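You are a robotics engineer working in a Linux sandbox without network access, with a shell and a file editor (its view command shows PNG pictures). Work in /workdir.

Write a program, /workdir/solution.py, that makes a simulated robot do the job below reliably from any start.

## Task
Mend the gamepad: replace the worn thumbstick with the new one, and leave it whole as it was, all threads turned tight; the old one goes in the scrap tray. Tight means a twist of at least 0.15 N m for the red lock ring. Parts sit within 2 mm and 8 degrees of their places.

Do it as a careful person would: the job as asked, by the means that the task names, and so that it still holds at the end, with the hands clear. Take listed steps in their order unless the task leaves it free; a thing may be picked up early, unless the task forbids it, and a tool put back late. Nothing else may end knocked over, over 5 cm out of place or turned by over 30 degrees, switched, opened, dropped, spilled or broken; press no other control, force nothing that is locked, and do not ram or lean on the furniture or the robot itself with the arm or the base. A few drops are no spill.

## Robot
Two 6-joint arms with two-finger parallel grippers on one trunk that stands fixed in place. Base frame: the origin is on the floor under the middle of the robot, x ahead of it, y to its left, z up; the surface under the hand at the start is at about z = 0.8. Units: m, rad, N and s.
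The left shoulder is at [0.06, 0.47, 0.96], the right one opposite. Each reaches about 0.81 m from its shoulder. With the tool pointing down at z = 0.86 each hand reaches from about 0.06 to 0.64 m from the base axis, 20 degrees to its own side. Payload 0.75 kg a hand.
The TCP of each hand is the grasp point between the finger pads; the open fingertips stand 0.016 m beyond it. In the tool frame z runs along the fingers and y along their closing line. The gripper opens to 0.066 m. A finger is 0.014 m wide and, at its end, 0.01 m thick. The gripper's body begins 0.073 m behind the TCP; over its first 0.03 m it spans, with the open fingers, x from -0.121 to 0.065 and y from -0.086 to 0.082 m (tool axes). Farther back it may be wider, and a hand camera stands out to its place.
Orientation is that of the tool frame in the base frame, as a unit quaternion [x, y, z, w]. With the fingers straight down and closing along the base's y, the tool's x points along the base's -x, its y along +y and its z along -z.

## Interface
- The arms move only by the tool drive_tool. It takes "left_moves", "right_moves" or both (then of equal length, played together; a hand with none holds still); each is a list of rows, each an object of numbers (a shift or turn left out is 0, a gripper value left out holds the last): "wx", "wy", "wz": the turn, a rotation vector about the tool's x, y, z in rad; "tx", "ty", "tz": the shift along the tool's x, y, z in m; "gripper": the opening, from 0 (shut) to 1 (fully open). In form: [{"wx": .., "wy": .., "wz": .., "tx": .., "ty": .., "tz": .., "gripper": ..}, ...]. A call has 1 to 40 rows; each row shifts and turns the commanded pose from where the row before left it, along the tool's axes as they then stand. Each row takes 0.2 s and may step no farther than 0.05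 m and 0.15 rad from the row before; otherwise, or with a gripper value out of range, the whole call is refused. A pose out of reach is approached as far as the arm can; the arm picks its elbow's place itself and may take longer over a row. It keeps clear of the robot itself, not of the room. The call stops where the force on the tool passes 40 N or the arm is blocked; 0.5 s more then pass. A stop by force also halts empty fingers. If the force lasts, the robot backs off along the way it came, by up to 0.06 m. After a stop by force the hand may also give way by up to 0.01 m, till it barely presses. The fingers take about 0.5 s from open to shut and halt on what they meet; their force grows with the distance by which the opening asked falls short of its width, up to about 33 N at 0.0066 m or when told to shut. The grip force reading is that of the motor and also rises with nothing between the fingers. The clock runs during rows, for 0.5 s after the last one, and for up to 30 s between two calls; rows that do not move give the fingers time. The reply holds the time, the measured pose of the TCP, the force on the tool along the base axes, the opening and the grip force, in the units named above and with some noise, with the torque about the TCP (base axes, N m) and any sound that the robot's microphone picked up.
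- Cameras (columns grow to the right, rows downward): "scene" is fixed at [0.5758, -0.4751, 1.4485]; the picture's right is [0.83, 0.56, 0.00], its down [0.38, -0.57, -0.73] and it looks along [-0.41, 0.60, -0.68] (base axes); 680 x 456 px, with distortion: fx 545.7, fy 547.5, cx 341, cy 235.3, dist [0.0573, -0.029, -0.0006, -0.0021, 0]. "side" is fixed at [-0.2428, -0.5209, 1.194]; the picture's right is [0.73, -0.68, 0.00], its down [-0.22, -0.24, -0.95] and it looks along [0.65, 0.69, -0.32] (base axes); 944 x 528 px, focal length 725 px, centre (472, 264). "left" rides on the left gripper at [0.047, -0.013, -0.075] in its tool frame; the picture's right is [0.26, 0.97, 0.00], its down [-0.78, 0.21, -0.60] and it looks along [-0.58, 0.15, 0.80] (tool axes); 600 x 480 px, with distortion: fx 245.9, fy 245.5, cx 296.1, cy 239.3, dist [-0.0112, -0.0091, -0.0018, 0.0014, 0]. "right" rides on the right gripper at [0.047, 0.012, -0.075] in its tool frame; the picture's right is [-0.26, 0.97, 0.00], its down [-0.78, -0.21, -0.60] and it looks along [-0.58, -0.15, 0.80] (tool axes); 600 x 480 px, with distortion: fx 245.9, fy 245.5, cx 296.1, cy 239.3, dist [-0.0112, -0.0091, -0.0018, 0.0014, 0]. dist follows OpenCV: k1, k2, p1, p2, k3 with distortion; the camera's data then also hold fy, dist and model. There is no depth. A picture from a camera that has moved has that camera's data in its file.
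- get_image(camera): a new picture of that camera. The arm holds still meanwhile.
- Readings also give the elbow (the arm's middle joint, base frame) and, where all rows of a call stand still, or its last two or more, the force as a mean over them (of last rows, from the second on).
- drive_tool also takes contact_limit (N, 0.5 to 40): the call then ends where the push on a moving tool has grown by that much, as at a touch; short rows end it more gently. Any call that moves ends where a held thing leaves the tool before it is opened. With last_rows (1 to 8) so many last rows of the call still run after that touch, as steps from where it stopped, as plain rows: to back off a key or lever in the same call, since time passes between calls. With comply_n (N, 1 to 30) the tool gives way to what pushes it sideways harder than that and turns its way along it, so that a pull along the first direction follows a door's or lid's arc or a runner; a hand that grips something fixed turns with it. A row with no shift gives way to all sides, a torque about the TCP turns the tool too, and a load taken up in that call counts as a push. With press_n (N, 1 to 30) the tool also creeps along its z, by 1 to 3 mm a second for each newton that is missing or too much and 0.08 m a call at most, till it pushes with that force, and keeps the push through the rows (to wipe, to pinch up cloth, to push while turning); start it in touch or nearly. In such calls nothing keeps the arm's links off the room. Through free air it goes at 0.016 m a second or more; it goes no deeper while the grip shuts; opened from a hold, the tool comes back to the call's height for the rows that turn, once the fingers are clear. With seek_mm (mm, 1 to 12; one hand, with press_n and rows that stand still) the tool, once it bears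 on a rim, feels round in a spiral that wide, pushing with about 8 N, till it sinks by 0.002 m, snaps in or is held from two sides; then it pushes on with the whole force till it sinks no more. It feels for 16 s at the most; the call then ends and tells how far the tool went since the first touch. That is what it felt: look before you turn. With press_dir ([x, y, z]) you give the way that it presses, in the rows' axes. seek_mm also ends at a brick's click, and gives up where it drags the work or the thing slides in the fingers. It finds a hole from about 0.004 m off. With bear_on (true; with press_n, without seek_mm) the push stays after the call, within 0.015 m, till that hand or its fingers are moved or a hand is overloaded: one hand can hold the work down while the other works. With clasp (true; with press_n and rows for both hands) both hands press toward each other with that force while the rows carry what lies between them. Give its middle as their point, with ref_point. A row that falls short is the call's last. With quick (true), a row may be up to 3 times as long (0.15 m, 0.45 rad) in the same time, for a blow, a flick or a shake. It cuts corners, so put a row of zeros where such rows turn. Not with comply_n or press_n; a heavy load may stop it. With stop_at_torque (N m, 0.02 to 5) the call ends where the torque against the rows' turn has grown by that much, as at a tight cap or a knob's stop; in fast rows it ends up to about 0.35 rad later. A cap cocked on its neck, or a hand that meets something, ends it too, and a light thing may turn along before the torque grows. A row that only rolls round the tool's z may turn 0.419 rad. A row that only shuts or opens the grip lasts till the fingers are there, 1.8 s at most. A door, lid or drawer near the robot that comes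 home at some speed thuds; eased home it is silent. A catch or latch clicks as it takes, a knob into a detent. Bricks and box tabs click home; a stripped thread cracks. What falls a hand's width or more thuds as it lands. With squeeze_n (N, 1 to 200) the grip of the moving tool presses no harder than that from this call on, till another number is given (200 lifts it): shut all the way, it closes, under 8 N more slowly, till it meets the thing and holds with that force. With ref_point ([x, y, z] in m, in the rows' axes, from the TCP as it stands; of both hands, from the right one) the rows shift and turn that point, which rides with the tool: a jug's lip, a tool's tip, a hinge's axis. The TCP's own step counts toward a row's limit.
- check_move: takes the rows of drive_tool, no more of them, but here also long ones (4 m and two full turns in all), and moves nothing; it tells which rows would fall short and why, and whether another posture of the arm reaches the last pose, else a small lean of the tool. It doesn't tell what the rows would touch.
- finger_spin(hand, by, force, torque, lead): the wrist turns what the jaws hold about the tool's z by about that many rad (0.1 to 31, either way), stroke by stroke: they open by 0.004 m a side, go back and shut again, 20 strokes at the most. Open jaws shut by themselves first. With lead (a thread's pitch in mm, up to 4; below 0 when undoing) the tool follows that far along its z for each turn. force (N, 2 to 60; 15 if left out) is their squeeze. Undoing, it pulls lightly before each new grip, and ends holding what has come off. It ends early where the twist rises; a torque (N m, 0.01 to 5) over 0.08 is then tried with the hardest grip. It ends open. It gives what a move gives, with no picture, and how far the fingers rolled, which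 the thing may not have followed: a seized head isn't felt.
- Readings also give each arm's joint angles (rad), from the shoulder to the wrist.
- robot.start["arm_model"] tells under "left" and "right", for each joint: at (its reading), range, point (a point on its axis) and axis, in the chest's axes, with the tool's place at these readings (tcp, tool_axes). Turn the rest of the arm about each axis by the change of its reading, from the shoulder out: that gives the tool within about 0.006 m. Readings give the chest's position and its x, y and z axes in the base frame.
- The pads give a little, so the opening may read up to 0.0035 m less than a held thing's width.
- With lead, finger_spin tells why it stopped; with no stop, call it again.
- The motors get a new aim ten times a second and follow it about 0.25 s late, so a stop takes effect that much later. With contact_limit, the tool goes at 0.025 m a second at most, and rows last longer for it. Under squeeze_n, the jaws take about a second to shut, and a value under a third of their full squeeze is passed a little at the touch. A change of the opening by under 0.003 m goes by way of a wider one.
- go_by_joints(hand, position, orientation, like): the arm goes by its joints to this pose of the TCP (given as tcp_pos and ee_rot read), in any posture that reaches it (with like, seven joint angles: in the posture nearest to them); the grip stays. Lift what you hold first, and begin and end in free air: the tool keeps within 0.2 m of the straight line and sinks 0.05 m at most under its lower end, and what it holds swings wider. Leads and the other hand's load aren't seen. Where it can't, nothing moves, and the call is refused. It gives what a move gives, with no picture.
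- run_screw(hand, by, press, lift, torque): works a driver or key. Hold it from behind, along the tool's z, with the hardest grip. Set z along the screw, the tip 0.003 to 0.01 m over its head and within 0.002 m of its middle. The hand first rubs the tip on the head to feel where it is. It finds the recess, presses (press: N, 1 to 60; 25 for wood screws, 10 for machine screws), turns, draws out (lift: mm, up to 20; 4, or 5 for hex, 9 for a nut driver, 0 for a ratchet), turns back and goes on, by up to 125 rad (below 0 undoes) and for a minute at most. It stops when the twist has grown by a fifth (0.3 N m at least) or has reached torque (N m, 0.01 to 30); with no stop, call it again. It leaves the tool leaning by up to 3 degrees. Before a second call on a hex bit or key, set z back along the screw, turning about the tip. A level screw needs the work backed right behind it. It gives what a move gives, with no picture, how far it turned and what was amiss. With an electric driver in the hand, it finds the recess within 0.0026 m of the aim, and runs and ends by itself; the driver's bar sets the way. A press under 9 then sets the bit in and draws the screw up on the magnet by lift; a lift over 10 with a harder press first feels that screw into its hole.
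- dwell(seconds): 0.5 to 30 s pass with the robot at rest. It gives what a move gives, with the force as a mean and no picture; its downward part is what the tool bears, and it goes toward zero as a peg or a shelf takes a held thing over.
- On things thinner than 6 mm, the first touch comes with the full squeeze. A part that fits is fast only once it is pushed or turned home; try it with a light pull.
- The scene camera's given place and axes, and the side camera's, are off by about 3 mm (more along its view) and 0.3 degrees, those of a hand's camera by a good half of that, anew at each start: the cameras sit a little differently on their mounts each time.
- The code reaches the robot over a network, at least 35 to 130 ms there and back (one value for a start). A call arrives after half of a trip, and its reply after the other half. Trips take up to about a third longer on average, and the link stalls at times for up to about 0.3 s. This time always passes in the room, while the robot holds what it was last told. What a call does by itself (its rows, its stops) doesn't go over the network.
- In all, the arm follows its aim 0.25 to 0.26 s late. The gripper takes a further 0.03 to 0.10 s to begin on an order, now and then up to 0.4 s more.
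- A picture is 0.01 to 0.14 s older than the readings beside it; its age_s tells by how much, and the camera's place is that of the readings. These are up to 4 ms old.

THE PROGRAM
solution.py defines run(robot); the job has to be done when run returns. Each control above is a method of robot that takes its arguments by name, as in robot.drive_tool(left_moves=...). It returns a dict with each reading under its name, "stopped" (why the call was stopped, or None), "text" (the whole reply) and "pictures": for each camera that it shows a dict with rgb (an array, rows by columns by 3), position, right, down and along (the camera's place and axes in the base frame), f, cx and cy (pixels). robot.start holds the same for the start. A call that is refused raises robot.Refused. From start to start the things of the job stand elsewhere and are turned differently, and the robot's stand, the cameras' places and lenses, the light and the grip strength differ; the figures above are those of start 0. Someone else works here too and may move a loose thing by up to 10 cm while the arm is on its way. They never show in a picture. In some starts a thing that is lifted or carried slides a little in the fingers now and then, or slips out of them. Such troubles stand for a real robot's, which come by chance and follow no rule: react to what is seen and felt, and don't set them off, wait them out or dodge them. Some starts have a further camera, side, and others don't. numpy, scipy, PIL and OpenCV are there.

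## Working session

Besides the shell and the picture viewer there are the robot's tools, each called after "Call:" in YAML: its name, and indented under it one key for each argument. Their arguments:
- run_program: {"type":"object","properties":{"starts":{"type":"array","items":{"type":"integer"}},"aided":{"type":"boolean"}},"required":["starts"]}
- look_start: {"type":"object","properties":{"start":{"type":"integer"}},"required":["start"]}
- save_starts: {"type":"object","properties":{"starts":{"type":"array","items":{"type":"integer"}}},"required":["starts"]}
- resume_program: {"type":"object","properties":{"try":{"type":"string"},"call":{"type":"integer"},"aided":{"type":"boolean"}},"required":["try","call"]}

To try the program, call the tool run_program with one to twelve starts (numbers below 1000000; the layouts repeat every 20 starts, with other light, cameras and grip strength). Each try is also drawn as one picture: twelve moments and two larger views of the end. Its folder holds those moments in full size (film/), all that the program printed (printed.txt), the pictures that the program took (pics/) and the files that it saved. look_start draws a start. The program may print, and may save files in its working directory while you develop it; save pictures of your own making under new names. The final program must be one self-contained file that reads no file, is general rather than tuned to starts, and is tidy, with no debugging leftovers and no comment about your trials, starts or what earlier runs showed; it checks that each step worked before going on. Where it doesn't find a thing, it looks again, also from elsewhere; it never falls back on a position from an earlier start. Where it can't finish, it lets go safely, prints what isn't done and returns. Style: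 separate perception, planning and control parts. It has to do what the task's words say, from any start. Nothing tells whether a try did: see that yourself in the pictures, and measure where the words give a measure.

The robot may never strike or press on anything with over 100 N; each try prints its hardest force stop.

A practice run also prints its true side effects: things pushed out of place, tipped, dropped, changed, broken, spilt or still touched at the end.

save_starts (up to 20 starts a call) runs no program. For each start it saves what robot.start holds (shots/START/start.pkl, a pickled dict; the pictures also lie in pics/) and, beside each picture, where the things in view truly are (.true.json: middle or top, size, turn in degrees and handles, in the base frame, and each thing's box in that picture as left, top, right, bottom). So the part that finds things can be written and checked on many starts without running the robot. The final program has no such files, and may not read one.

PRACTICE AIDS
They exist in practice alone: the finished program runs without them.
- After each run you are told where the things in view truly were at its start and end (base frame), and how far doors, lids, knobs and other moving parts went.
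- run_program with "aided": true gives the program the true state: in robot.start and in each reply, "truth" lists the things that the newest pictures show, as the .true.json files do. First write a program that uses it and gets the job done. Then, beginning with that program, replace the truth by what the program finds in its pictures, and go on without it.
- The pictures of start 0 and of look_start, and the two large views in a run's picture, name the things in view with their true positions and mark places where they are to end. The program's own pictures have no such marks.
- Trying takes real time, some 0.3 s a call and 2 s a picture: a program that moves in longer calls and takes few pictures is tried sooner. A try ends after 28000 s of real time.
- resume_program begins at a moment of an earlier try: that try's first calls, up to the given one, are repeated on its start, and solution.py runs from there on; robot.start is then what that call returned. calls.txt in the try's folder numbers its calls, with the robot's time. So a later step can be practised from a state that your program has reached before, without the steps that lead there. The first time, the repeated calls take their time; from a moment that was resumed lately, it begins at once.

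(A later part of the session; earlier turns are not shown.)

```bash
cd /workdir; ls; ls dev; wc -l dev/*.py; cat dev/vis.py
```

```text
dev
pics
runs
shots
solution.py
start0
__pycache__
ba.py
cam.py
ctl0.py
fingermodel.py
kin.py
mont.py
padba.pkl
padmodel.py
t1.py
t2.py
t3.py
t4.py
t5.py
t6.py
t7.py
vis.py
   44 dev/ba.py
   42 dev/cam.py
   25 dev/ctl0.py
   14 dev/fingermodel.py
   22 dev/kin.py
   14 dev/mont.py
   28 dev/padmodel.py
   10 dev/t1.py
   29 dev/t2.py
   29 dev/t3.py
   21 dev/t4.py
   28 dev/t5.py
   27 dev/t6.py
   28 dev/t7.py
  193 dev/vis.py
  554 total
import numpy as np, cv2, json, glob, pickle
from scipy.spatial import ConvexHull
from scipy.spatial.transform import Rotation as Rot
np.set_printoptions(precision=3, suppress=True, linewidth=170)

def frame(p=(0,0,0),R=None):
    T=np.eye(4); T[:3,3]=p
    if R is not None: T[:3,:3]=R
    return T
def rotv(v): return cv2.Rodrigues(np.asarray(v,float))[0]
def vec(R): return Rot.from_matrix(R).as_rotvec()
def rz(a): return rotv([0,0,a])
def inv(T): return frame(-T[:3,:3].T@T[:3,3],T[:3,:3].T)
def app(T,P): return np.asarray(P,float)@T[:3,:3].T+T[:3,3]
def twist(d): return frame(d[:3],rotv(d[3:]))

class View:
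    """all lengths in mm"""
    def __init__(s,d,rgb=None):
        rgb=d['rgb'] if rgb is None else rgb
        s.K=np.array([[d['f'],0,d['cx']],[0,d.get('fy',d['f']),d['cy']],[0,0,1.]])
        D=np.array(d.get('dist',np.zeros(5)),float)
        h,w=rgb.shape[:2]; s.w,s.h=w,h
        mx,my=cv2.initUndistortRectifyMap(s.K,D,None,s.K,(w,h),cv2.CV_32FC1)
        s.rgb=cv2.remap(np.ascontiguousarray(rgb),mx,my,cv2.INTER_CUBIC,borderMode=cv2.BORDER_REPLICATE)
        s.valid=(mx>1)&(mx<w-2)&(my>1)&(my<h-2)
        s.img=s.rgb.astype(np.float32)
        s.T=frame(np.array(d['position'])*1e3,Rot.from_matrix(np.array([d['right'],d['down'],d['along']]).T).as_matrix())
    def px(s,Q):
        z=np.maximum(Q[...,2:],1.)
        return Q[...,:2]/z*[s.K[0,0],s.K[1,1]]+s.K[:2,2]
    def ray(s,uv):
        uv=np.asarray(uv,float)
        return np.concatenate([(uv-s.K[:2,2])/[s.K[0,0],s.K[1,1]],np.ones(uv.shape[:-1]+(1,))],-1)
    def at(s,uv,img=None):
        uv=uv.astype(np.float32)
        return cv2.remap(s.img if img is None else img,uv[...,0],uv[...,1],cv2.INTER_LINEAR,borderMode=cv2.BORDER_REPLICATE)
    def inside(s,uv):
        i=np.round(uv).astype(int); ok=(i[:,0]>2)&(i[:,0]<s.w-3)&(i[:,1]>2)&(i[:,1]<s.h-3)
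        ok[ok]=s.valid[i[ok,1],i[ok,0]]; return ok
    def ortho(s,T,z,half=(80,110),res=0.2,c=(0,0)):
        xs=np.arange(half[0],-half[0],-res)+c[0]; ys=np.arange(half[1],-half[1],-res)+c[1]
        X,Y=np.meshgrid(xs,ys,indexing='ij')
        uv=s.px(app(T,np.stack([X,Y,np.full_like(X,z)],-1))).astype(np.float32)
        return cv2.remap(s.rgb,uv[...,0],uv[...,1],cv2.INTER_CUBIC)
def load(f): return View(json.load(open(f[:-4]+'.json')),cv2.imread(f)[...,::-1].copy())
def truth(i):
    d={}
    for f in glob.glob(f'/workdir/shots/{i}/pics/*.true.json'):
        for t in json.load(open(f))['things']: d[t['name']]=t
    return d
def save(f,rgb): cv2.imwrite(f,np.ascontiguousarray(rgb[...,::-1]))
def grid(im,half,res,step=10,c=(0,0),a=0.25):
    g=im.copy()
    for x in np.arange(-half[0],half[0]+1e-9,step):
        r=int(round((half[0]-x)/res)); cv2.line(g,(0,r),(im.shape[1],r),(0,255,0),1)
    for y in np.arange(-half[1],half[1]+1e-9,step):
        k=int(round((half[1]-y)/res)); cv2.line(g,(k,0),(k,im.shape[0]),(0,255,0),1)
    g=cv2.addWeighted(im,1-a,g,a,0)
    for x in np.arange(-half[0],half[0]+1e-9,step): cv2.putText(g,f'{x+c[0]:.0f}',(2,int(round((half[0]-x)/res))-2),0,0.4,(255,255,0),1)
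    for y in np.arange(-half[1],half[1]+1e-9,step): cv2.putText(g,f'{y+c[1]:.0f}',(int(round((half[1]-y)/res))+2,12),0,0.4,(255,255,0),1)
    return g

class Solid:
    def __init__(s,pts,colour,weight=1.,name=''):
        s.pts=np.asarray(pts,float); s.colour=np.array(colour if colour is not None else (np.nan,)*3,float); s.weight=weight; s.name=name; s._pl=None
    @property
    def planes(s):
        if s._pl is None: s._pl=np.unique(np.round(ConvexHull(s.pts).equations,5),axis=0)
        return s._pl
    def hit(s,o,d):
        N=s.planes; num=-(N[:,:3]@o+N[:,3]); den=d@N[:,:3].T
        with np.errstate(divide='ignore',invalid='ignore'): t=num/den
        tin=np.where(den<0,t,0).max(1); tout=np.where(den>0,t,np.inf).min(1)
        return np.where(tin<tout,tin,np.inf)
def loft(corners,prof,n=24):
    """corners: (x,y) or (x,y,dr) core points; prof: (radius,z) pairs"""
    C=np.array([tuple(c)+(0,)*(3-len(c)) for c in corners],float)
    a=(np.arange(n)+.5)*2*np.pi/n; U=np.c_[np.cos(a),np.sin(a)]
    k=1/np.sqrt(np.cos(np.pi/n))**1.33
    out=[]
    for r,z in prof:
        for c in C: out.append(np.c_[c[:2]+U*(r+c[2])*k,np.full(n,z)])
    return np.vstack(out)
def box(x0,x1,y0,y1,z0,z1): return np.array([[x,y,z] for x in (x0,x1) for y in (y0,y1) for z in (z0,z1)],float)

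def outline(view,parts,step=3.,back=(175,150,115),off=1.5,use=None):
    """parts: list of (T part->camera, solids). Returns samples on visible silhouette edges"""
    S=[];hulls=[]
    for pi,(T,solids) in enumerate(parts):
        for si,so in enumerate(solids):
            Q=app(T,so.pts)
            if Q[:,2].min()<5:
                keep=Q[:,2]>=5
                if keep.sum()<4: continue
            else: keep=np.ones(len(Q),bool)
            idx=np.flatnonzero(keep); uv=view.px(Q[idx])
            lo,hi=uv.min(0),uv.max(0)
            if hi[0]<0 or hi[1]<0 or lo[0]>view.w or lo[1]>view.h: continue
            hulls.append((pi,si,lo,hi))
            if so.weight<=0 or (use is not None and pi not in use): continue
            h=cv2.convexHull(uv.astype(np.float32),returnPoints=False)[:,0]
            a,b=h,np.roll(h,-1); e=uv[b]-uv[a]; L=np.hypot(*e.T); cum=np.r_[0,np.cumsum(L)]
            n=int(np.clip(cum[-1]/step,8,3000)); sp=(np.arange(n)+.5)*cum[-1]/n
            k=np.minimum(np.searchsorted(cum,sp,'right')-1,len(h)-1); t=(sp-cum[k])/np.maximum(L[k],1e-9)
            za,zb=Q[idx[a[k]],2],Q[idx[b[k]],2]; t3=t*za/(t*za+(1-t)*zb)
            nr=np.c_[e[k,1],-e[k,0]]/np.maximum(L[k],1e-9)[:,None]
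            p=uv[a[k]]+e[k]*t[:,None]
            ok=view.inside(p)
            P=so.pts[idx[a[k]]]*(1-t3[:,None])+so.pts[idx[b[k]]]*t3[:,None]
            S.append(np.c_[np.full(n,pi),np.full(n,si),idx[a[k]],idx[b[k]],t3,p,nr,P,np.full(n,so.weight)][ok])
    if not S: return None
    S=np.vstack(S); n=len(S)
    if n==0: return None
    uv=np.vstack([S[:,5:7]-S[:,7:9]*min(off,0.7),S[:,5:7]+S[:,7:9]*off])
    D=view.ray(uv); best=np.full(2*n,np.inf); lab=np.full((2*n,2),-1); col=np.tile(np.array(back,float),(2*n,1))
    for pi,si,lo,hi in hulls:
        T,solids=parts[pi]; m=np.flatnonzero(((uv>=lo)&(uv<=hi)).all(1))
        if not len(m): continue
        Ti=inv(T); t=solids[si].hit(Ti[:3,3],D[m]@Ti[:3,:3].T); w=t<best[m]; m=m[w]
        best[m]=t[w]; lab[m]=pi,si; col[m]=solids[si].colour
    diff=col[n:]-col[:n]
    zs=np.array([0.]*n)
    for pi,(T,_) in enumerate(parts):
        m=S[:,0]==pi; zs[m]=app(T,S[m,9:12])[:,2]
    with np.errstate(invalid='ignore'): ok=(lab[:n]==S[:,:2]).all(1)&(np.linalg.norm(diff,axis=1)>40)&(best[n:]>zs-3)
    S=S[ok]
    return dict(part=S[:,0].astype(int),solid=S[:,1].astype(int),a=S[:,2].astype(int),b=S[:,3].astype(int),t=S[:,4],uv=S[:,5:7],n=S[:,7:9],P=S[:,9:12],w=S[:,12],diff=diff[ok])
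def search(view,E,reach,uv=None):
    uv=E['uv'] if uv is None else uv
    o=np.arange(-reach-1,reach+1.01,0.5); tg=E['n'][:,::-1]*[1,-1]
    G=uv[:,None]+o[None,:,None]*E['n'][:,None]
    prof=(view.at(G+tg[:,None]*.7)+view.at(G-tg[:,None]*.7))/2
    dn=np.linalg.norm(E['diff'],axis=1); p=(prof*(E['diff']/dn[:,None])[:,None]).sum(-1)
    g=(p[:,3:]+p[:,2:-1]-p[:,1:-2]-p[:,:-3])/2; oc=(o[1:-2]+o[2:-1])/2
    pk=(g[:,1:-1]>=g[:,2:])&(g[:,1:-1]>=g[:,:-2])
    sc=np.where(pk,np.minimum(g[:,1:-1],0.5*dn[:,None])*np.exp(-.5*(oc[1:-1]/reach)**2)+0.01*g[:,1:-1],0)
    k=sc.argmax(1)+1; i=np.arange(len(k)); a,b,c=g[i,k-1],g[i,k],g[i,k+1]
    d=oc[k]+0.5*np.clip(0.5*(a-c)/np.minimum(a-2*b+c,-1e-6),-.5,.5)
    q=np.clip((b/dn-0.05)/0.1,0,1)*(sc.max(1)>0)
    return d,q
def jac(view,T,P,n):
    Q=app(T,P); z=Q[:,2]
    g=np.c_[n[:,0]*view.K[0,0]/z,n[:,1]*view.K[1,1]/z,-(n[:,0]*view.K[0,0]*Q[:,0]+n[:,1]*view.K[1,1]*Q[:,1])/z**2]@T[:3,:3]
    return np.c_[g,np.cross(P,g)]
def fit(view,T,solids,others=(),reaches=(6,4,3,2,2),sig=(10,10,10,.1,.1,.1),back=(175,150,115),step=3.):
    T0=T; W=1/np.array(sig,float)**2
    for reach in reaches:
        E=outline(view,[(T,solids)]+list(others),back=back,use=[0],step=step)
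        if E is None or len(E['uv'])<8: return T,0,None
        d,q=search(view,E,reach); tgt=E['uv']+E['n']*d[:,None]
        for it in range(5):
            r=((tgt-view.px(app(T,E['P'])))*E['n']).sum(1); J=jac(view,T,E['P'],E['n'])
            c=max(0.5,reach*0.6/(1+it)); w=q*E['w']/(1+(r/c)**2)
            D=inv(T0)@T; x=np.r_[D[:3,3],vec(D[:3,:3])]
            H=(J.T*w)@J+np.diag(W); T=T@twist(np.linalg.solve(H,(J.T*w)@r-W*x))
    E.update(r=r,q=q,tgt=tgt,H=H)
    return T,float((q*(np.abs(r)<1)).mean()),E
def coarse(view,T,solids,others=(),span=40,turns=(-.08,-.04,0,.04,.08),scales=(.95,1,1.05),back=(175,150,115)):
    E=outline(view,[(T,solids)]+list(others),back=back,use=[0],step=6.)
    if E is None or len(E['uv'])<8: return T,0
    g=cv2.GaussianBlur(view.img.mean(2),(0,0),1.8); gx=cv2.Sobel(g,cv2.CV_32F,1,0)/8; gy=cv2.Sobel(g,cv2.CV_32F,0,1)/8
    m=np.hypot(gx,gy)+6; G=np.dstack([gx/m,gy/m])
    pol=np.sign(E['diff'].mean(1))[:,None]*E['n']; c=E['P'].mean(0)
    o=np.arange(-span,span+1,2.); O=np.stack(np.meshgrid(o,o),-1).reshape(-1,2)
    best=(-1,None)
    for a in turns:
        for s in scales:
            Qc=app(T,c); T1=frame(Qc*(s-1))@frame(Qc)@frame(R=rotv(Qc/np.linalg.norm(Qc)*a))@frame(-Qc)@T
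            uv=view.px(app(T1,E['P']))
            sc=np.maximum((view.at(uv[:,None]+O[None],G)*pol[:,None]).sum(-1),-.2).mean(0); k=sc.argmax()
            if sc[k]>best[0]:
                u0=view.px(app(T1,c)); r0,r1=view.ray(u0),view.ray(u0+O[k]); r0/=np.linalg.norm(r0); r1/=np.linalg.norm(r1)
                best=(sc[k],frame(R=rotv(np.cross(r0,r1)))@T1)
    return best[1],best[0]
def draw(view,E,sc=3,pad=15,gamma=0.7):
    lo=np.maximum(E['uv'].min(0).astype(int)-pad,0); hi=E['uv'].max(0).astype(int)+pad
    im=view.rgb[lo[1]:hi[1],lo[0]:hi[0]]; im=(255*(im/255.)**gamma).astype(np.uint8)
    im=cv2.resize(im,None,fx=sc,fy=sc,interpolation=cv2.INTER_CUBIC)
    uv=E['tgt']-E['n']*E['r'][:,None] if 'r' in E else E['uv']
    for i,u in enumerate(uv):
        good=('r' not in E) or (abs(E['r'][i])<1 and E['q'][i]>.5)
        cv2.circle(im,tuple(((u-lo+.5)*sc*8-4).astype(int)),8,(0,255,0) if good else (255,0,0),-1,cv2.LINE_AA,3)
    return im
def tile(ims,cols,size,labels=None):
    out=[]
    for i,im in enumerate(ims):
        s=min(size[0]/im.shape[1],size[1]/im.shape[0]); im=cv2.resize(im,(int(im.shape[1]*s),int(im.shape[0]*s)),interpolation=cv2.INTER_AREA if s<1 else cv2.INTER_CUBIC)
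        c=np.zeros((size[1],size[0],3),np.uint8); c[:im.shape[0],:im.shape[1]]=im
        if labels: cv2.putText(c,str(labels[i]),(4,16),0,0.5,(255,255,0),1)
        out.append(c)
    while len(out)%cols: out.append(np.zeros_like(out[0]))
    return np.vstack([np.hstack(out[r:r+cols]) for r in range(0,len(out),cols)])
```

```bash
cd /workdir; cat dev/kin.py dev/ctl0.py dev/fingermodel.py dev/padmodel.py dev/ba.py dev/mont.py; cat solution.py
```

```text
from vis import *
IDX=[0,1,3,4,5,6]
class Kin:
    def __init__(s,start,h):
        m=start['arm_model'][h]; C=frame(np.array(start['chest position'])*1e3,Rot.from_matrix(np.array(start['chest axes']).T).as_matrix())
        s.axis=np.array(m['axis'])[IDX]@C[:3,:3].T; s.axis/=np.linalg.norm(s.axis,axis=1)[:,None]
        s.point=app(C,np.array(m['point'])[IDX]*1e3); s.at=np.array(m['at'])[IDX]; s.range=np.array(m['range'])[IDX]
        s.tool=C@frame(np.array(m['tcp'])*1e3,Rot.from_matrix(np.array(m['tool_axes']).T).as_matrix())
    def fk(s,q,jac=False):
        T=np.eye(4); A=[];P=[]
        for a,p,d in zip(s.axis,s.point,q-s.at):
            A.append(T[:3,:3]@a); P.append(app(T,p)); R=rotv(a*d); T=T@frame(p-R@p,R)
        T=T@s.tool
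        if not jac: return T
        A=np.array(A); return T,np.vstack([np.cross(A,T[:3,3]-np.array(P)).T,A.T])
    def ik(s,T,q,n=30):
        q=np.array(q,float); W=np.array([1,1,1,200,200,200.])
        for i in range(n):
            F,J=s.fk(q,True); e=np.r_[T[:3,3]-F[:3,3],vec(T[:3,:3]@F[:3,:3].T)]*W
            if np.abs(e).max()<.005: break
            J=J*W[:,None]; d=np.linalg.solve(J.T@J+np.eye(6)*(1+.02*e@e),J.T@e); q+=d*min(1,.4/np.abs(d).max())
        return q
import numpy as np, pickle, time
from vis import *
def rd(r,h): return frame(np.array(r[h+'_tcp_pos'])*1e3,Rot.from_quat(r[h+'_ee_rot']).as_matrix())
def mk(p,yaw=0,pitch=0,roll=0):
    return frame(p,(Rot.from_euler('z',yaw,degrees=True)*Rot.from_euler('y',180+pitch,degrees=True)*Rot.from_euler('x',roll,degrees=True)).as_matrix())
def rows(A,B,step=30,rs=0.14,g=None):
    d=B[:3,3]-A[:3,3]; w=vec(A[:3,:3].T@B[:3,:3])
    n=int(max(1,np.ceil(np.linalg.norm(d)/step),np.ceil(np.linalg.norm(w)/rs)))
    out=[];R=A[:3,:3]
    for i in range(n):
        t=R.T@d/n/1e3; r=dict(tx=t[0],ty=t[1],tz=t[2],wx=w[0]/n,wy=w[1]/n,wz=w[2]/n)
        if g is not None: r['gripper']=g
        out.append({k:float(v) for k,v in r.items()}); R=R@rotv(w/n)
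    return out
class Rig:
    def __init__(s,robot):
        s.robot=robot; s.r=robot.start; s.log=[]; s.cmd={h:rd(s.r,h) for h in ('left','right')}
    def go(s,h,T,g=None,step=30,**kw):
        r=s.robot.drive_tool(**{h+'_moves':rows(s.cmd[h],T,g=g,step=step)},**kw); s.r=r; s.cmd[h]=T
        B=rd(r,h); s.log.append(('go',h,T,r))
        print('go',h,T[:3,3],'err',B[:3,3]-T[:3,3],np.degrees(vec(B[:3,:3]@T[:3,:3].T)),r['stopped'],r[h+'_ft_force'],r[h+'_opening'],'t',r['t'])
        return r
    def pic(s,c,tag=''):
        r=s.robot.get_image(camera=c); s.log.append(('pic',c,tag,s.r,r)); return View(r['pictures'][c])
    def save(s): pickle.dump(s.log,open('log.pkl','wb'))
from vis import *
def mount(h):
    s=1 if h=='left' else -1
    return frame([47,-12.6*s,-76],Rot.from_matrix(np.array([[.256*s,.967,0],[-.776,.205*s,-.596],[-.577,.153*s,.802]]).T).as_matrix())
F0=dict(ax=8.44,ay=0.09,az=16.21,bx=-1.29,by=-0.06,bz=15.81,cx=-23.02,cy=5.87,cz=-45,dx=18.5,dy=1.7,dz=-28,ex=17.27,ey=21.1,ez=-28,t=1.66)
def fingers(p,op):
    g=type('P',(),p); S=[]
    for s in (1,-1):
        V=np.array([[g.ax,g.ay,g.az],[g.bx,g.by,g.bz],[g.ax,g.ay+g.t,g.az],[g.bx,g.by+g.t,g.bz],[g.cx,g.cy,g.cz],[g.dx,g.dy,g.dz],[g.ex,g.ey,g.ez],[-13,22,-28],[g.cx,22,g.cz]],float)
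        K=loft([(24,-45)],[(9,0),(9,23)],12)[:,[0,2,1]]
        K=np.vstack([K,box(-27,26,-1,25,-75,-52),[[g.dx+1,-.5,g.dz+3],[g.ex+1,24,g.ez+3],[-17,-.5,-28]]])
        for P,c,w in ((V,(25,20,15),1),(K,None,0)):
            P=P.copy(); P[:,1]=s*(P[:,1]+op/2); S.append(Solid(P,c,w))
    return S
from vis import *
WHITE=(205,205,200); DARK=(45,45,48); PLATE=(70,75,85)
P0=dict(px0=-62,px1=68,py=97,pz=5, top=31.5, bx0=-36,bx1=52,by=80,br=24, fil=5, seam=19, gx=-32,gy=63,gr=20,gx2=0,gy2=58,gr2=22,
 dx=31,dy=58,dl=11.5,dw=3.5,dz=34.5, sx=37,sy=13,sl=4,sw=2.3,sz=33, kx=31,ky=-58,ko=9.5,kr=4,kz=35, cr=26,cl=26,cz=42.7,cz0=31.5, capr=9,capz=56,capz0=50,ballz=33,ballr=14,capy=26,bally=-26,
 pegy=88,pegx0=-25,pegx1=22,pegxb=-42,pegxf=58,pegyf=16,pegr0=6,pegr1=4,pegz=20)
def fillet(r,f,z0,z1): return [(r,z0)]+[(r-f+f*np.cos(a),z1-f+f*np.sin(a)) for a in np.linspace(0,np.pi/2,5)]
def pad(p,cover=True):
    g=type('P',(),p); S=[]
    S.append(Solid(box(g.px0,g.px1,-g.py,g.py,0,g.pz),PLATE,name='plate'))
    core=[(x,y) for x in (g.bx0+g.br,g.bx1-g.br) for y in (-g.by+g.br,g.by-g.br)]
    S.append(Solid(loft(core,fillet(g.br,g.fil,g.seam,g.top),40),WHITE,.5,'body'))
    S.append(Solid(loft(core,[(g.br-4,5),(g.br-.2,10),(g.br-.2,g.seam)],24),DARK,0))
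    for s in (1,-1):
        c=[(g.gx,s*g.gy),(g.gx2,s*g.gy2,g.gr2-g.gr)]
        S.append(Solid(loft(c,fillet(g.gr,g.fil,g.seam,g.top),32),WHITE,.5,'grip'))
        S.append(Solid(loft(c,[(g.gr-4,5),(g.gr-.2,10),(g.gr-.2,g.seam)],24),DARK,0))
        S.append(Solid(box(g.sx-g.sw,g.sx+g.sw,s*g.sy-g.sl,s*g.sy+g.sl,g.top,g.sz),DARK,name='small'))
    S.append(Solid(box(g.dx-g.dl,g.dx+g.dl,g.dy-g.dw,g.dy+g.dw,g.top,g.dz),DARK,name='dpad'))
    S.append(Solid(box(g.dx-g.dw,g.dx+g.dw,g.dy-g.dl,g.dy+g.dl,g.top,g.dz),DARK,name='dpad'))
    for (a,b),c in zip([(1,0),(0,-1),(-1,0),(0,1)],[(95,45,140),(190,115,70),(115,125,135),(190,175,130)]):
        S.append(Solid(loft([(g.kx+a*g.ko,g.ky+b*g.ko)],[(g.kr,g.top),(g.kr,g.kz-.6),(g.kr-.6,g.kz)],16),c,name='key'))
    for x,y in [(g.pegx0,g.pegy),(g.pegx0,-g.pegy),(g.pegx1,g.pegy-2),(g.pegx1,-g.pegy+2),(g.pegxb,0),(g.pegxf,g.pegyf),(g.pegxf,-g.pegyf)]:
        S.append(Solid(loft([(x,y)],[(g.pegr0,5),(g.pegr0,g.pegz-4),(g.pegr1,g.pegz)],16),(25,25,27),.3,'peg'))
    if cover:
        S.append(Solid(loft([(0,g.cl),(0,-g.cl)],[(g.cr,g.cz0),(g.cr,g.cz)],48),(55,55,58),name='cover'))
        S.append(Solid(loft([(0,g.capy)],[(g.capr,g.capz0),(g.capr,g.capz)],24),(140,135,125),.5,name='cap'))
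        S.append(Solid(loft([(0,g.bally)],[(g.ballr*np.cos(a),g.ballz+g.ballr*np.sin(a)) for a in np.linspace(0.5,1.5,6)],24),WHITE,0,name='ball'))
    return S
from vis import *
def ba(p,free,build,shots,poses,reaches=(4,3,2,2),prior=None,back=(175,150,115),step=3.,verbose=True):
    """shots: dict(view,key,arg,others,pre) ; poses[key]=dict(T,T0,sig). part->cam = pre@T"""
    p=dict(p); p0=dict(p); keys=list(poses); nf=len(free); N=nf+6*len(keys)
    for reach in reaches:
        cache={}
        def models(arg):
            if arg not in cache:
                base=build(p,arg); ds=[]
                for f in free:
                    q=dict(p); q[f]+=0.01; ds.append([(a.pts-b.pts)/0.01 for a,b in zip(build(q,arg),base)])
                cache[arg]=(base,[np.stack([d[i] for d in ds],-1) if ds else np.zeros(b.pts.shape+(0,)) for i,b in enumerate(base)])
            return cache[arg]
        data=[]
        for sh in shots:
            base,D=models(sh.get('arg')); v=sh['view']; T=sh.get('pre',np.eye(4))@poses[sh['key']]['T']
            E=outline(v,[(T,base)]+sh.get('others',[]),use=[0],back=sh.get('back',back),step=step)
            if E is None or len(E['uv'])<5: continue
            d,q=search(v,E,reach); J=jac(v,T,E['P'],E['n'])
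            dP=np.stack([D[s][a]*(1-t)+D[s][b]*t for s,a,b,t in zip(E['solid'],E['a'],E['b'],E['t'])])
            Jp=np.einsum('ni,nif->nf',J[:,:3],dP); k=nf+6*keys.index(sh['key'])
            E.update(q=q,tgt=E['uv']+E['n']*d[:,None]); sh['E']=E
            data.append((np.r_[np.arange(nf),k+np.arange(6)],np.c_[Jp,J],d,q*E['w']*sh.get('w',1),E))
        x=np.zeros(N)
        for it in range(6):
            H=np.zeros((N,N)); g=np.zeros(N); c=max(0.4,reach*.7/(1+it))
            for idx,J,d,w0,E in data:
                r=d-J@x[idx]; w=w0/(1+(r/c)**2); H[np.ix_(idx,idx)]+=(J.T*w)@J; g[idx]+=(J.T*w)@d; E['r']=r
            for i,f in enumerate(free):
                m,s=(prior or {}).get(f,(p[f],1.5)); H[i,i]+=1/s**2; g[i]+=(m-p[f])/s**2
            for j,k in enumerate(keys):
                P=poses[k]; sl=slice(nf+6*j,nf+6*j+6)
                # prior given about point P['about'] (part frame)
                A=frame(P.get('about',(0,0,0))); D=inv(A)@inv(P['T0'])@P['T']@A; e=np.r_[D[:3,3],vec(D[:3,:3])]
                M=np.eye(6); M[:3,3:]=-np.cross(np.eye(3),A[:3,3]); Wt=np.diag(1/np.array(P['sig'],float)**2)
                H[sl,sl]+=M.T@Wt@M; g[sl]-=M.T@Wt@e
            x=np.linalg.solve(H,g)
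        for i,f in enumerate(free): p[f]=round(float(p[f]+x[i]),3)
        for j,k in enumerate(keys): poses[k]['T']=poses[k]['T']@twist(x[nf+6*j:nf+6*j+6])
        r=np.concatenate([E['r'] for *_,E in data]); q=np.concatenate([E['q'] for *_,E in data])
        if verbose: print('reach',reach,'n',len(r),'inl',((abs(r)<1)*q).mean().round(3),'med',np.median(abs(r[q>.5])).round(3),flush=True)
    sd=np.sqrt(np.diag(np.linalg.inv(H)))[:nf]
    if verbose: print({f:(round(p[f],2),round(float(s),2)) for f,s in zip(free,sd)})
    return p
import sys,cv2,numpy as np,glob,os
def mont(files,out,cols=3,scale=1.0,crop=None,labels=None):
    ims=[]
    for i,f in enumerate(files):
        im=cv2.imread(f) if isinstance(f,str) else f
        if crop: im=im[crop[1]:crop[3],crop[0]:crop[2]]
        if ims: im=cv2.resize(im,(ims[0].shape[1],ims[0].shape[0]),interpolation=cv2.INTER_CUBIC)
        else: im=cv2.resize(im,None,fx=scale,fy=scale,interpolation=cv2.INTER_CUBIC if scale>1 else cv2.INTER_AREA)
        lab=labels[i] if labels else (os.path.basename(f) if isinstance(f,str) else str(i))
        im=np.ascontiguousarray(im); cv2.putText(im,lab,(5,16),0,0.5,(0,255,255),1); ims.append(im)
    while len(ims)%cols: ims.append(np.zeros_like(ims[0]))
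    cv2.imwrite(out,np.vstack([np.hstack(ims[r:r+cols]) for r in range(0,len(ims),cols)]))
if __name__=='__main__':
    mont(sys.argv[4:],sys.argv[1],int(sys.argv[2]),float(sys.argv[3]))
import sys; sys.path.insert(0,'/workdir/dev')
from ctl0 import *
from kin import *
def run(robot):
    R=Rig(robot); tr={t['name']:t for t in robot.start['truth']}
    c=np.array(tr['black oval cover']['centre'])*1e3
    h='left'; K=Kin(robot.start,h); rng=np.random.default_rng(1)
    T=mk(c+[0,26,90],-60); R.go(h,T)
    q=K.ik(T,K.at); out=[]
    def step(d,still=0):
        nonlocal q
        q=q+d; T=K.fk(q)
        r=robot.drive_tool(left_moves=rows(R.cmd[h],T)+[{'tx':0.}]*still); R.cmd[h]=T
        qm=K.ik(rd(r,h),q); out.append((q.copy(),qm,r)); print(np.round(d*1e3).astype(int),'cmd-read',np.round((q-qm)*1e3,1),'read',np.round((qm-out[0][1])*1e3,1),r['left_ft_force'])
    step(np.zeros(6))
    sg=np.array([1,-1,1,1,1,1.])
    for d in [4]*10+[-4]*16+[4]*12: step(sg*d*1e-3)
    for i in range(3): step(np.zeros(6),5)
    for i in range(30):
        d=rng.choice([-1,1],6)*rng.uniform(10,50,6)*1e-3; d=np.where(np.abs(q+d-out[0][0])>0.06,-d,d); step(d); 
        if i%5==0: step(np.zeros(6),3)
    pickle.dump(out,open('log.pkl','wb'))
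```

View /workdir/start0/pics/000_scene.png

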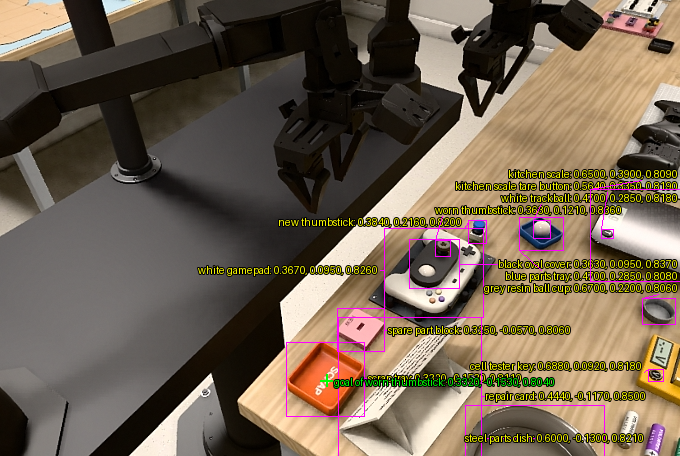

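```bash
cd /workdir; ls runs runs/* | head -80; cat shots/0/pics/000_scene.true.json | head -c 5000; cat dev/t5.py dev/t6.py dev/t7.py
```

```text
runs:
002_start0
003_start0
003_start7
004_start0

runs/002_start0:
calls.txt
film
film.png
log.pkl
pics
printed.txt
solution.py

runs/003_start0:
calls.txt
film
film.png
log.pkl
pics
printed.txt
solution.py

runs/003_start7:
calls.txt
film
film.png
log.pkl
pics
printed.txt
solution.py

runs/004_start0:
calls.txt
film
film.png
log.pkl
pics
printed.txt
solution.py
{"time_s": 0.0, "things": [{"name": "new thumbstick", "centre": [0.384, 0.216, 0.82], "size": [0.021, 0.021, 0.04], "yaw": 3.0, "tilt": 0, "foot_top_z": [0.8, 0.84], "box": [468, 220, 486, 243]}, {"name": "red lock ring", "centre": [0.363, 0.121, 0.835], "size": [0.045, 0.045, 0.008], "yaw": -90.0, "tilt": 0, "foot_top_z": [0.831, 0.84]}, {"name": "black oval cover", "centre": [0.363, 0.095, 0.837], "size": [0.104, 0.052, 0.011], "yaw": -90.0, "tilt": 0, "foot_top_z": [0.831, 0.843], "box": [409, 239, 459, 288]}, {"name": "worn thumbstick", "centre": [0.363, 0.121, 0.836], "size": [0.021, 0.021, 0.04], "yaw": -90.0, "tilt": 0, "foot_top_z": [0.816, 0.856], "box": [435, 240, 450, 256]}, {"name": "pad scrap", "top": [0.332, -0.153, 0.804], "size": [0.074, 0.069], "yaw": -90.0}, {"name": "spare part block", "centre": [0.325, -0.057, 0.806], "size": [0.05, 0.05, 0.012], "yaw": -90.0, "tilt": 0, "foot_top_z": [0.8, 0.812], "box": [337, 308, 384, 351]}, {"name": "scrap tray", "centre": [0.332, -0.153, 0.811], "size": [0.08, 0.075, 0.022], "yaw": -90.0, "tilt": 0, "foot_top_z": [0.8, 0.822], "box": [286, 342, 364, 416]}, {"name": "white gamepad", "centre": [0.367, 0.095, 0.826], "size": [0.166, 0.108, 0.042], "yaw": -90.0, "tilt": 0, "foot_top_z": [0.805, 0.847], "box": [384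, 228, 483, 317]}, {"name": "repair card", "centre": [0.444, -0.117, 0.85], "size": [0.18, 0.098, 0.101], "yaw": -97.0, "tilt": 0, "foot_top_z": [0.8, 0.901], "box": [338, 317, 481, 471]}, {"name": "white trackball", "centre": [0.47, 0.285, 0.818], "size": [0.028, 0.028, 0.028], "yaw": -114.0, "tilt": 0, "foot_top_z": [0.804, 0.832], "box": [533, 220, 550, 238]}, {"name": "blue parts tray", "centre": [0.47, 0.285, 0.808], "size": [0.054, 0.054, 0.016], "yaw": -114.0, "tilt": 0, "foot_top_z": [0.8, 0.816], "box": [519, 217, 563, 250]}, {"name": "kitchen scale tare button", "centre": [0.564, 0.335, 0.819], "handles": [[0.564, 0.335, 0.821]], "moves": "slides", "axis": [0.0, 0.0, -1.0], "now": -0.0, "shut_open": [0.0, 0.002], "box": [601, 229, 613, 238]}, {"name": "grey resin ball cup", "centre": [0.67, 0.22, 0.806], "size": [0.042, 0.041, 0.012], "yaw": -90.0, "tilt": 0, "foot_top_z": [0.8, 0.812], "box": [642, 298, 675, 324]}, {"name": "steel parts dish", "centre": [0.6, -0.13, 0.821], "size": [0.15, 0.146, 0.042], "yaw": -90.0, "tilt": 0, "foot_top_z": [0.8, 0.842], "box": [465, 405, 604, 472]}, {"name": "kitchen scale", "centre": [0.65, 0.39, 0.809], "size": [0.17, 0.22, 0.018], "yaw": -90.0, "tilt": 0, "foot_top_z": [0.8, 0.818], "box": [590, 189, 693, 281]}, {"name": "cell tester key", "centre": [0.688, 0.092, 0.818], "handles": [[0.688, 0.092, 0.819]], "moves": "slides", "axis": [0.0, 0.0, -1.0], "now": -0.0, "shut_open": [0.0, 0.002], "box": [648, 369, 663, 381]}]}from ba import *
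from fingermodel import *
from padmodel import *
P=dict(P0,bx0=-31,bx1=55,sx=40,pegr0=5,pegxb=-38,px0=-60)
S=pad(P); shots=[];poses={}; info=[]
def addhand(key,h,v,op,M,W):
    oth=[(M,fingers(F0,op))]
    T=inv(v.T)@W; T,sc=coarse(v,T,S,oth); T,q,E=fit(v,T,S,oth)
    Tc=W@inv(T); print(key,round(sc,2),round(q,2),Tc[:3,3]-v.T[:3,3],np.degrees(vec(Tc[:3,:3]@v.T[:3,:3].T)))
    if q>.35 and len(E['uv'])>150:
        poses[key]=dict(T=T,T0=T,sig=[50]*3+[.3]*3); shots.append(dict(view=v,key=key,others=oth,W=W))
for st in (0,7):
    c=np.array(truth(st)['black oval cover']['centre'])*1e3; W=frame([c[0],c[1],800])
    s=pickle.load(open(f'../shots/{st}/start.pkl','rb')); M={}
    for h in ('left','right'): M[h],q,_=fit(View(s['pictures'][h]),inv(mount(h)),fingers(F0,s[h+'_opening']*1e3),reaches=(12,8,4,2,2),sig=[2]*3+[.003]*3)
    for k,e in enumerate(pickle.load(open(f'../runs/003_start{st}/log.pkl','rb'))):
        if e[0]=='pic' and e[2]=='pad': addhand((st,k),e[1],View(e[4]['pictures'][e[1]]),e[3][e[1]+'_opening']*1e3,M[e[1]],W)
for i in range(20):
    c=np.array(truth(i)['black oval cover']['centre'])*1e3; W=frame([c[0],c[1],800])
    for n in ('scene','side'):
        v=load(f'../shots/{i}/pics/000_{n}.png'); T0=inv(v.T)@W
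        T,sc=coarse(v,T0,S,span=14,turns=(0,),scales=(1,)); 
        poses[(i,n)]=dict(T=T,T0=T0,sig=[3.5]*3+[.005]*3,about=inv(T0)[:3,3]); shots.append(dict(view=v,key=(i,n),W=W,w=.5))
free=[k for k in P if k not in ('ballz','ballr','bally','cz0','gx2')]
prior=dict(cr=(26,.2),cl=(26,.1),top=(31.4,.1),cz=(42.6,.3),capz=(56,.5),capy=(26,.2),pz=(5,.3))
P=ba(P,free,lambda p,a:pad(dict(p,cz0=p['top'])),shots,poses,reaches=(5,4,3,3,2,2),prior=prior)
print(P); pickle.dump((P,shots,poses),open('padba.pkl','wb'))
save('../pics/a.png',tile([draw(s['view'],s['E']) for s in shots[1:72:6]],3,(640,480)))
from ctl0 import *
from fingermodel import *
from scipy.optimize import least_squares
P,shots,poses=pickle.load(open('padba.pkl','rb'))
IDX=[0,1,3,4,5,6]
def fk(m,q):
    T=frame([0,0,960])
    for i,qq in zip(IDX,q):
        a=np.array(m['axis'][i]); p=np.array(m['point'][i])*1e3
        R=rotv(a/np.linalg.norm(a)*(qq-m['at'][i])); T=T@frame(p-R@p,R)
    return T@frame(np.array(m['tcp'])*1e3,Rot.from_matrix(np.array(m['tool_axes']).T).as_matrix())
def ik(m,T,q):
    def f(q):
        D=inv(T)@fk(m,q); return np.r_[D[:3,3],vec(D[:3,:3])*100]
    return least_squares(f,q).x
for st in (0,7):
    S=pickle.load(open(f'../shots/{st}/start.pkl','rb')); L=pickle.load(open(f'../runs/003_start{st}/log.pkl','rb'))
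    for h in ('left','right'):
        m=S['arm_model'][h]; print(st,h); prev=None
        for sh in shots:
            if sh['key'][0]!=st or isinstance(sh['key'][1],str): continue
            k=sh['key'][1]; e=L[k]
            if e[1]!=h: continue
            Tt=sh['W']@inv(poses[sh['key']]['T'])@sh['others'][0][0]
            q0=np.array(e[3][h+'_joint angles'])[IDX]
            q=ik(m,sh['view'].T@inv(mount(h)),q0); qt=ik(m,Tt,q); qc=ik(m,L[k-1][2],q)
            print(np.round(q,2),'true-read',np.round((qt-q)*1e3).astype(int),'moved',np.round((q-prev)*1e3).astype(int) if prev is not None else '', 'cmd-read',np.round((qc-q)*1e3).astype(int) if h=='left' and k<15 else ''); prev=q
from ctl0 import *
from fingermodel import *
from kin import *
from scipy.optimize import least_squares
P,shots,poses=pickle.load(open('padba.pkl','rb'))
for st in (0,7):
    S=pickle.load(open(f'../shots/{st}/start.pkl','rb')); L=pickle.load(open(f'../runs/003_start{st}/log.pkl','rb'))
    for h in ('left','right'):
        K=Kin(S,h); D=[]
        for sh in shots:
            if sh['key'][0]!=st or isinstance(sh['key'][1],str): continue
            k=sh['key'][1]; e=L[k]
            if e[1]!=h: continue
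            Tt=sh['W']@inv(poses[sh['key']]['T'])@sh['others'][0][0]
            q0=np.array(e[3][h+'_joint angles'])[IDX]
            q=K.ik(sh['view'].T@inv(mount(h)),q0); F,J=K.fk(q,True)
            tau=J.T@np.r_[e[3][h+'_ft_force'],np.array(e[3][h+'_torque'])*1e3]/1e3
            D.append((q,Tt,J[2]/500,tau,K.ik(rd(e[3],h),q0)))
        def res(x,mask,alt):
            x=x*mask; out=[]
            for q,Tt,g,tau,qq in D:
                if alt: q=qq
                F=frame(x[9:12])@K.fk(q+x[:6]*1e-3+x[12:18]*g*1e-3+x[18:24]*tau*1e-3)@frame(x[6:9])
                out.append(np.r_[F[:3,3]-Tt[:3,3],vec(F[:3,:3]@Tt[:3,:3].T)*200])
            return np.r_[np.ravel(out),x*.01]
        for name,mask,alt in [('off',[1]*6+[0]*18,0),('+tool',[1]*9+[0]*15,0),('+base',[1]*6+[0]*3+[1]*3+[0]*12,0),('+both',[1]*12+[0]*12,0),('+sag',[1]*18+[0]*6,0),('+sag rd',[1]*18+[0]*6,1),('+tau',[1]*24,0)]:
            r=least_squares(res,np.zeros(24),args=(np.array(mask),alt)); e=r.fun[:-24].reshape(-1,6)
            print(st,h,name,'rms',e.std(0).round(2),r.x[np.array(mask)>0].round(1))
```

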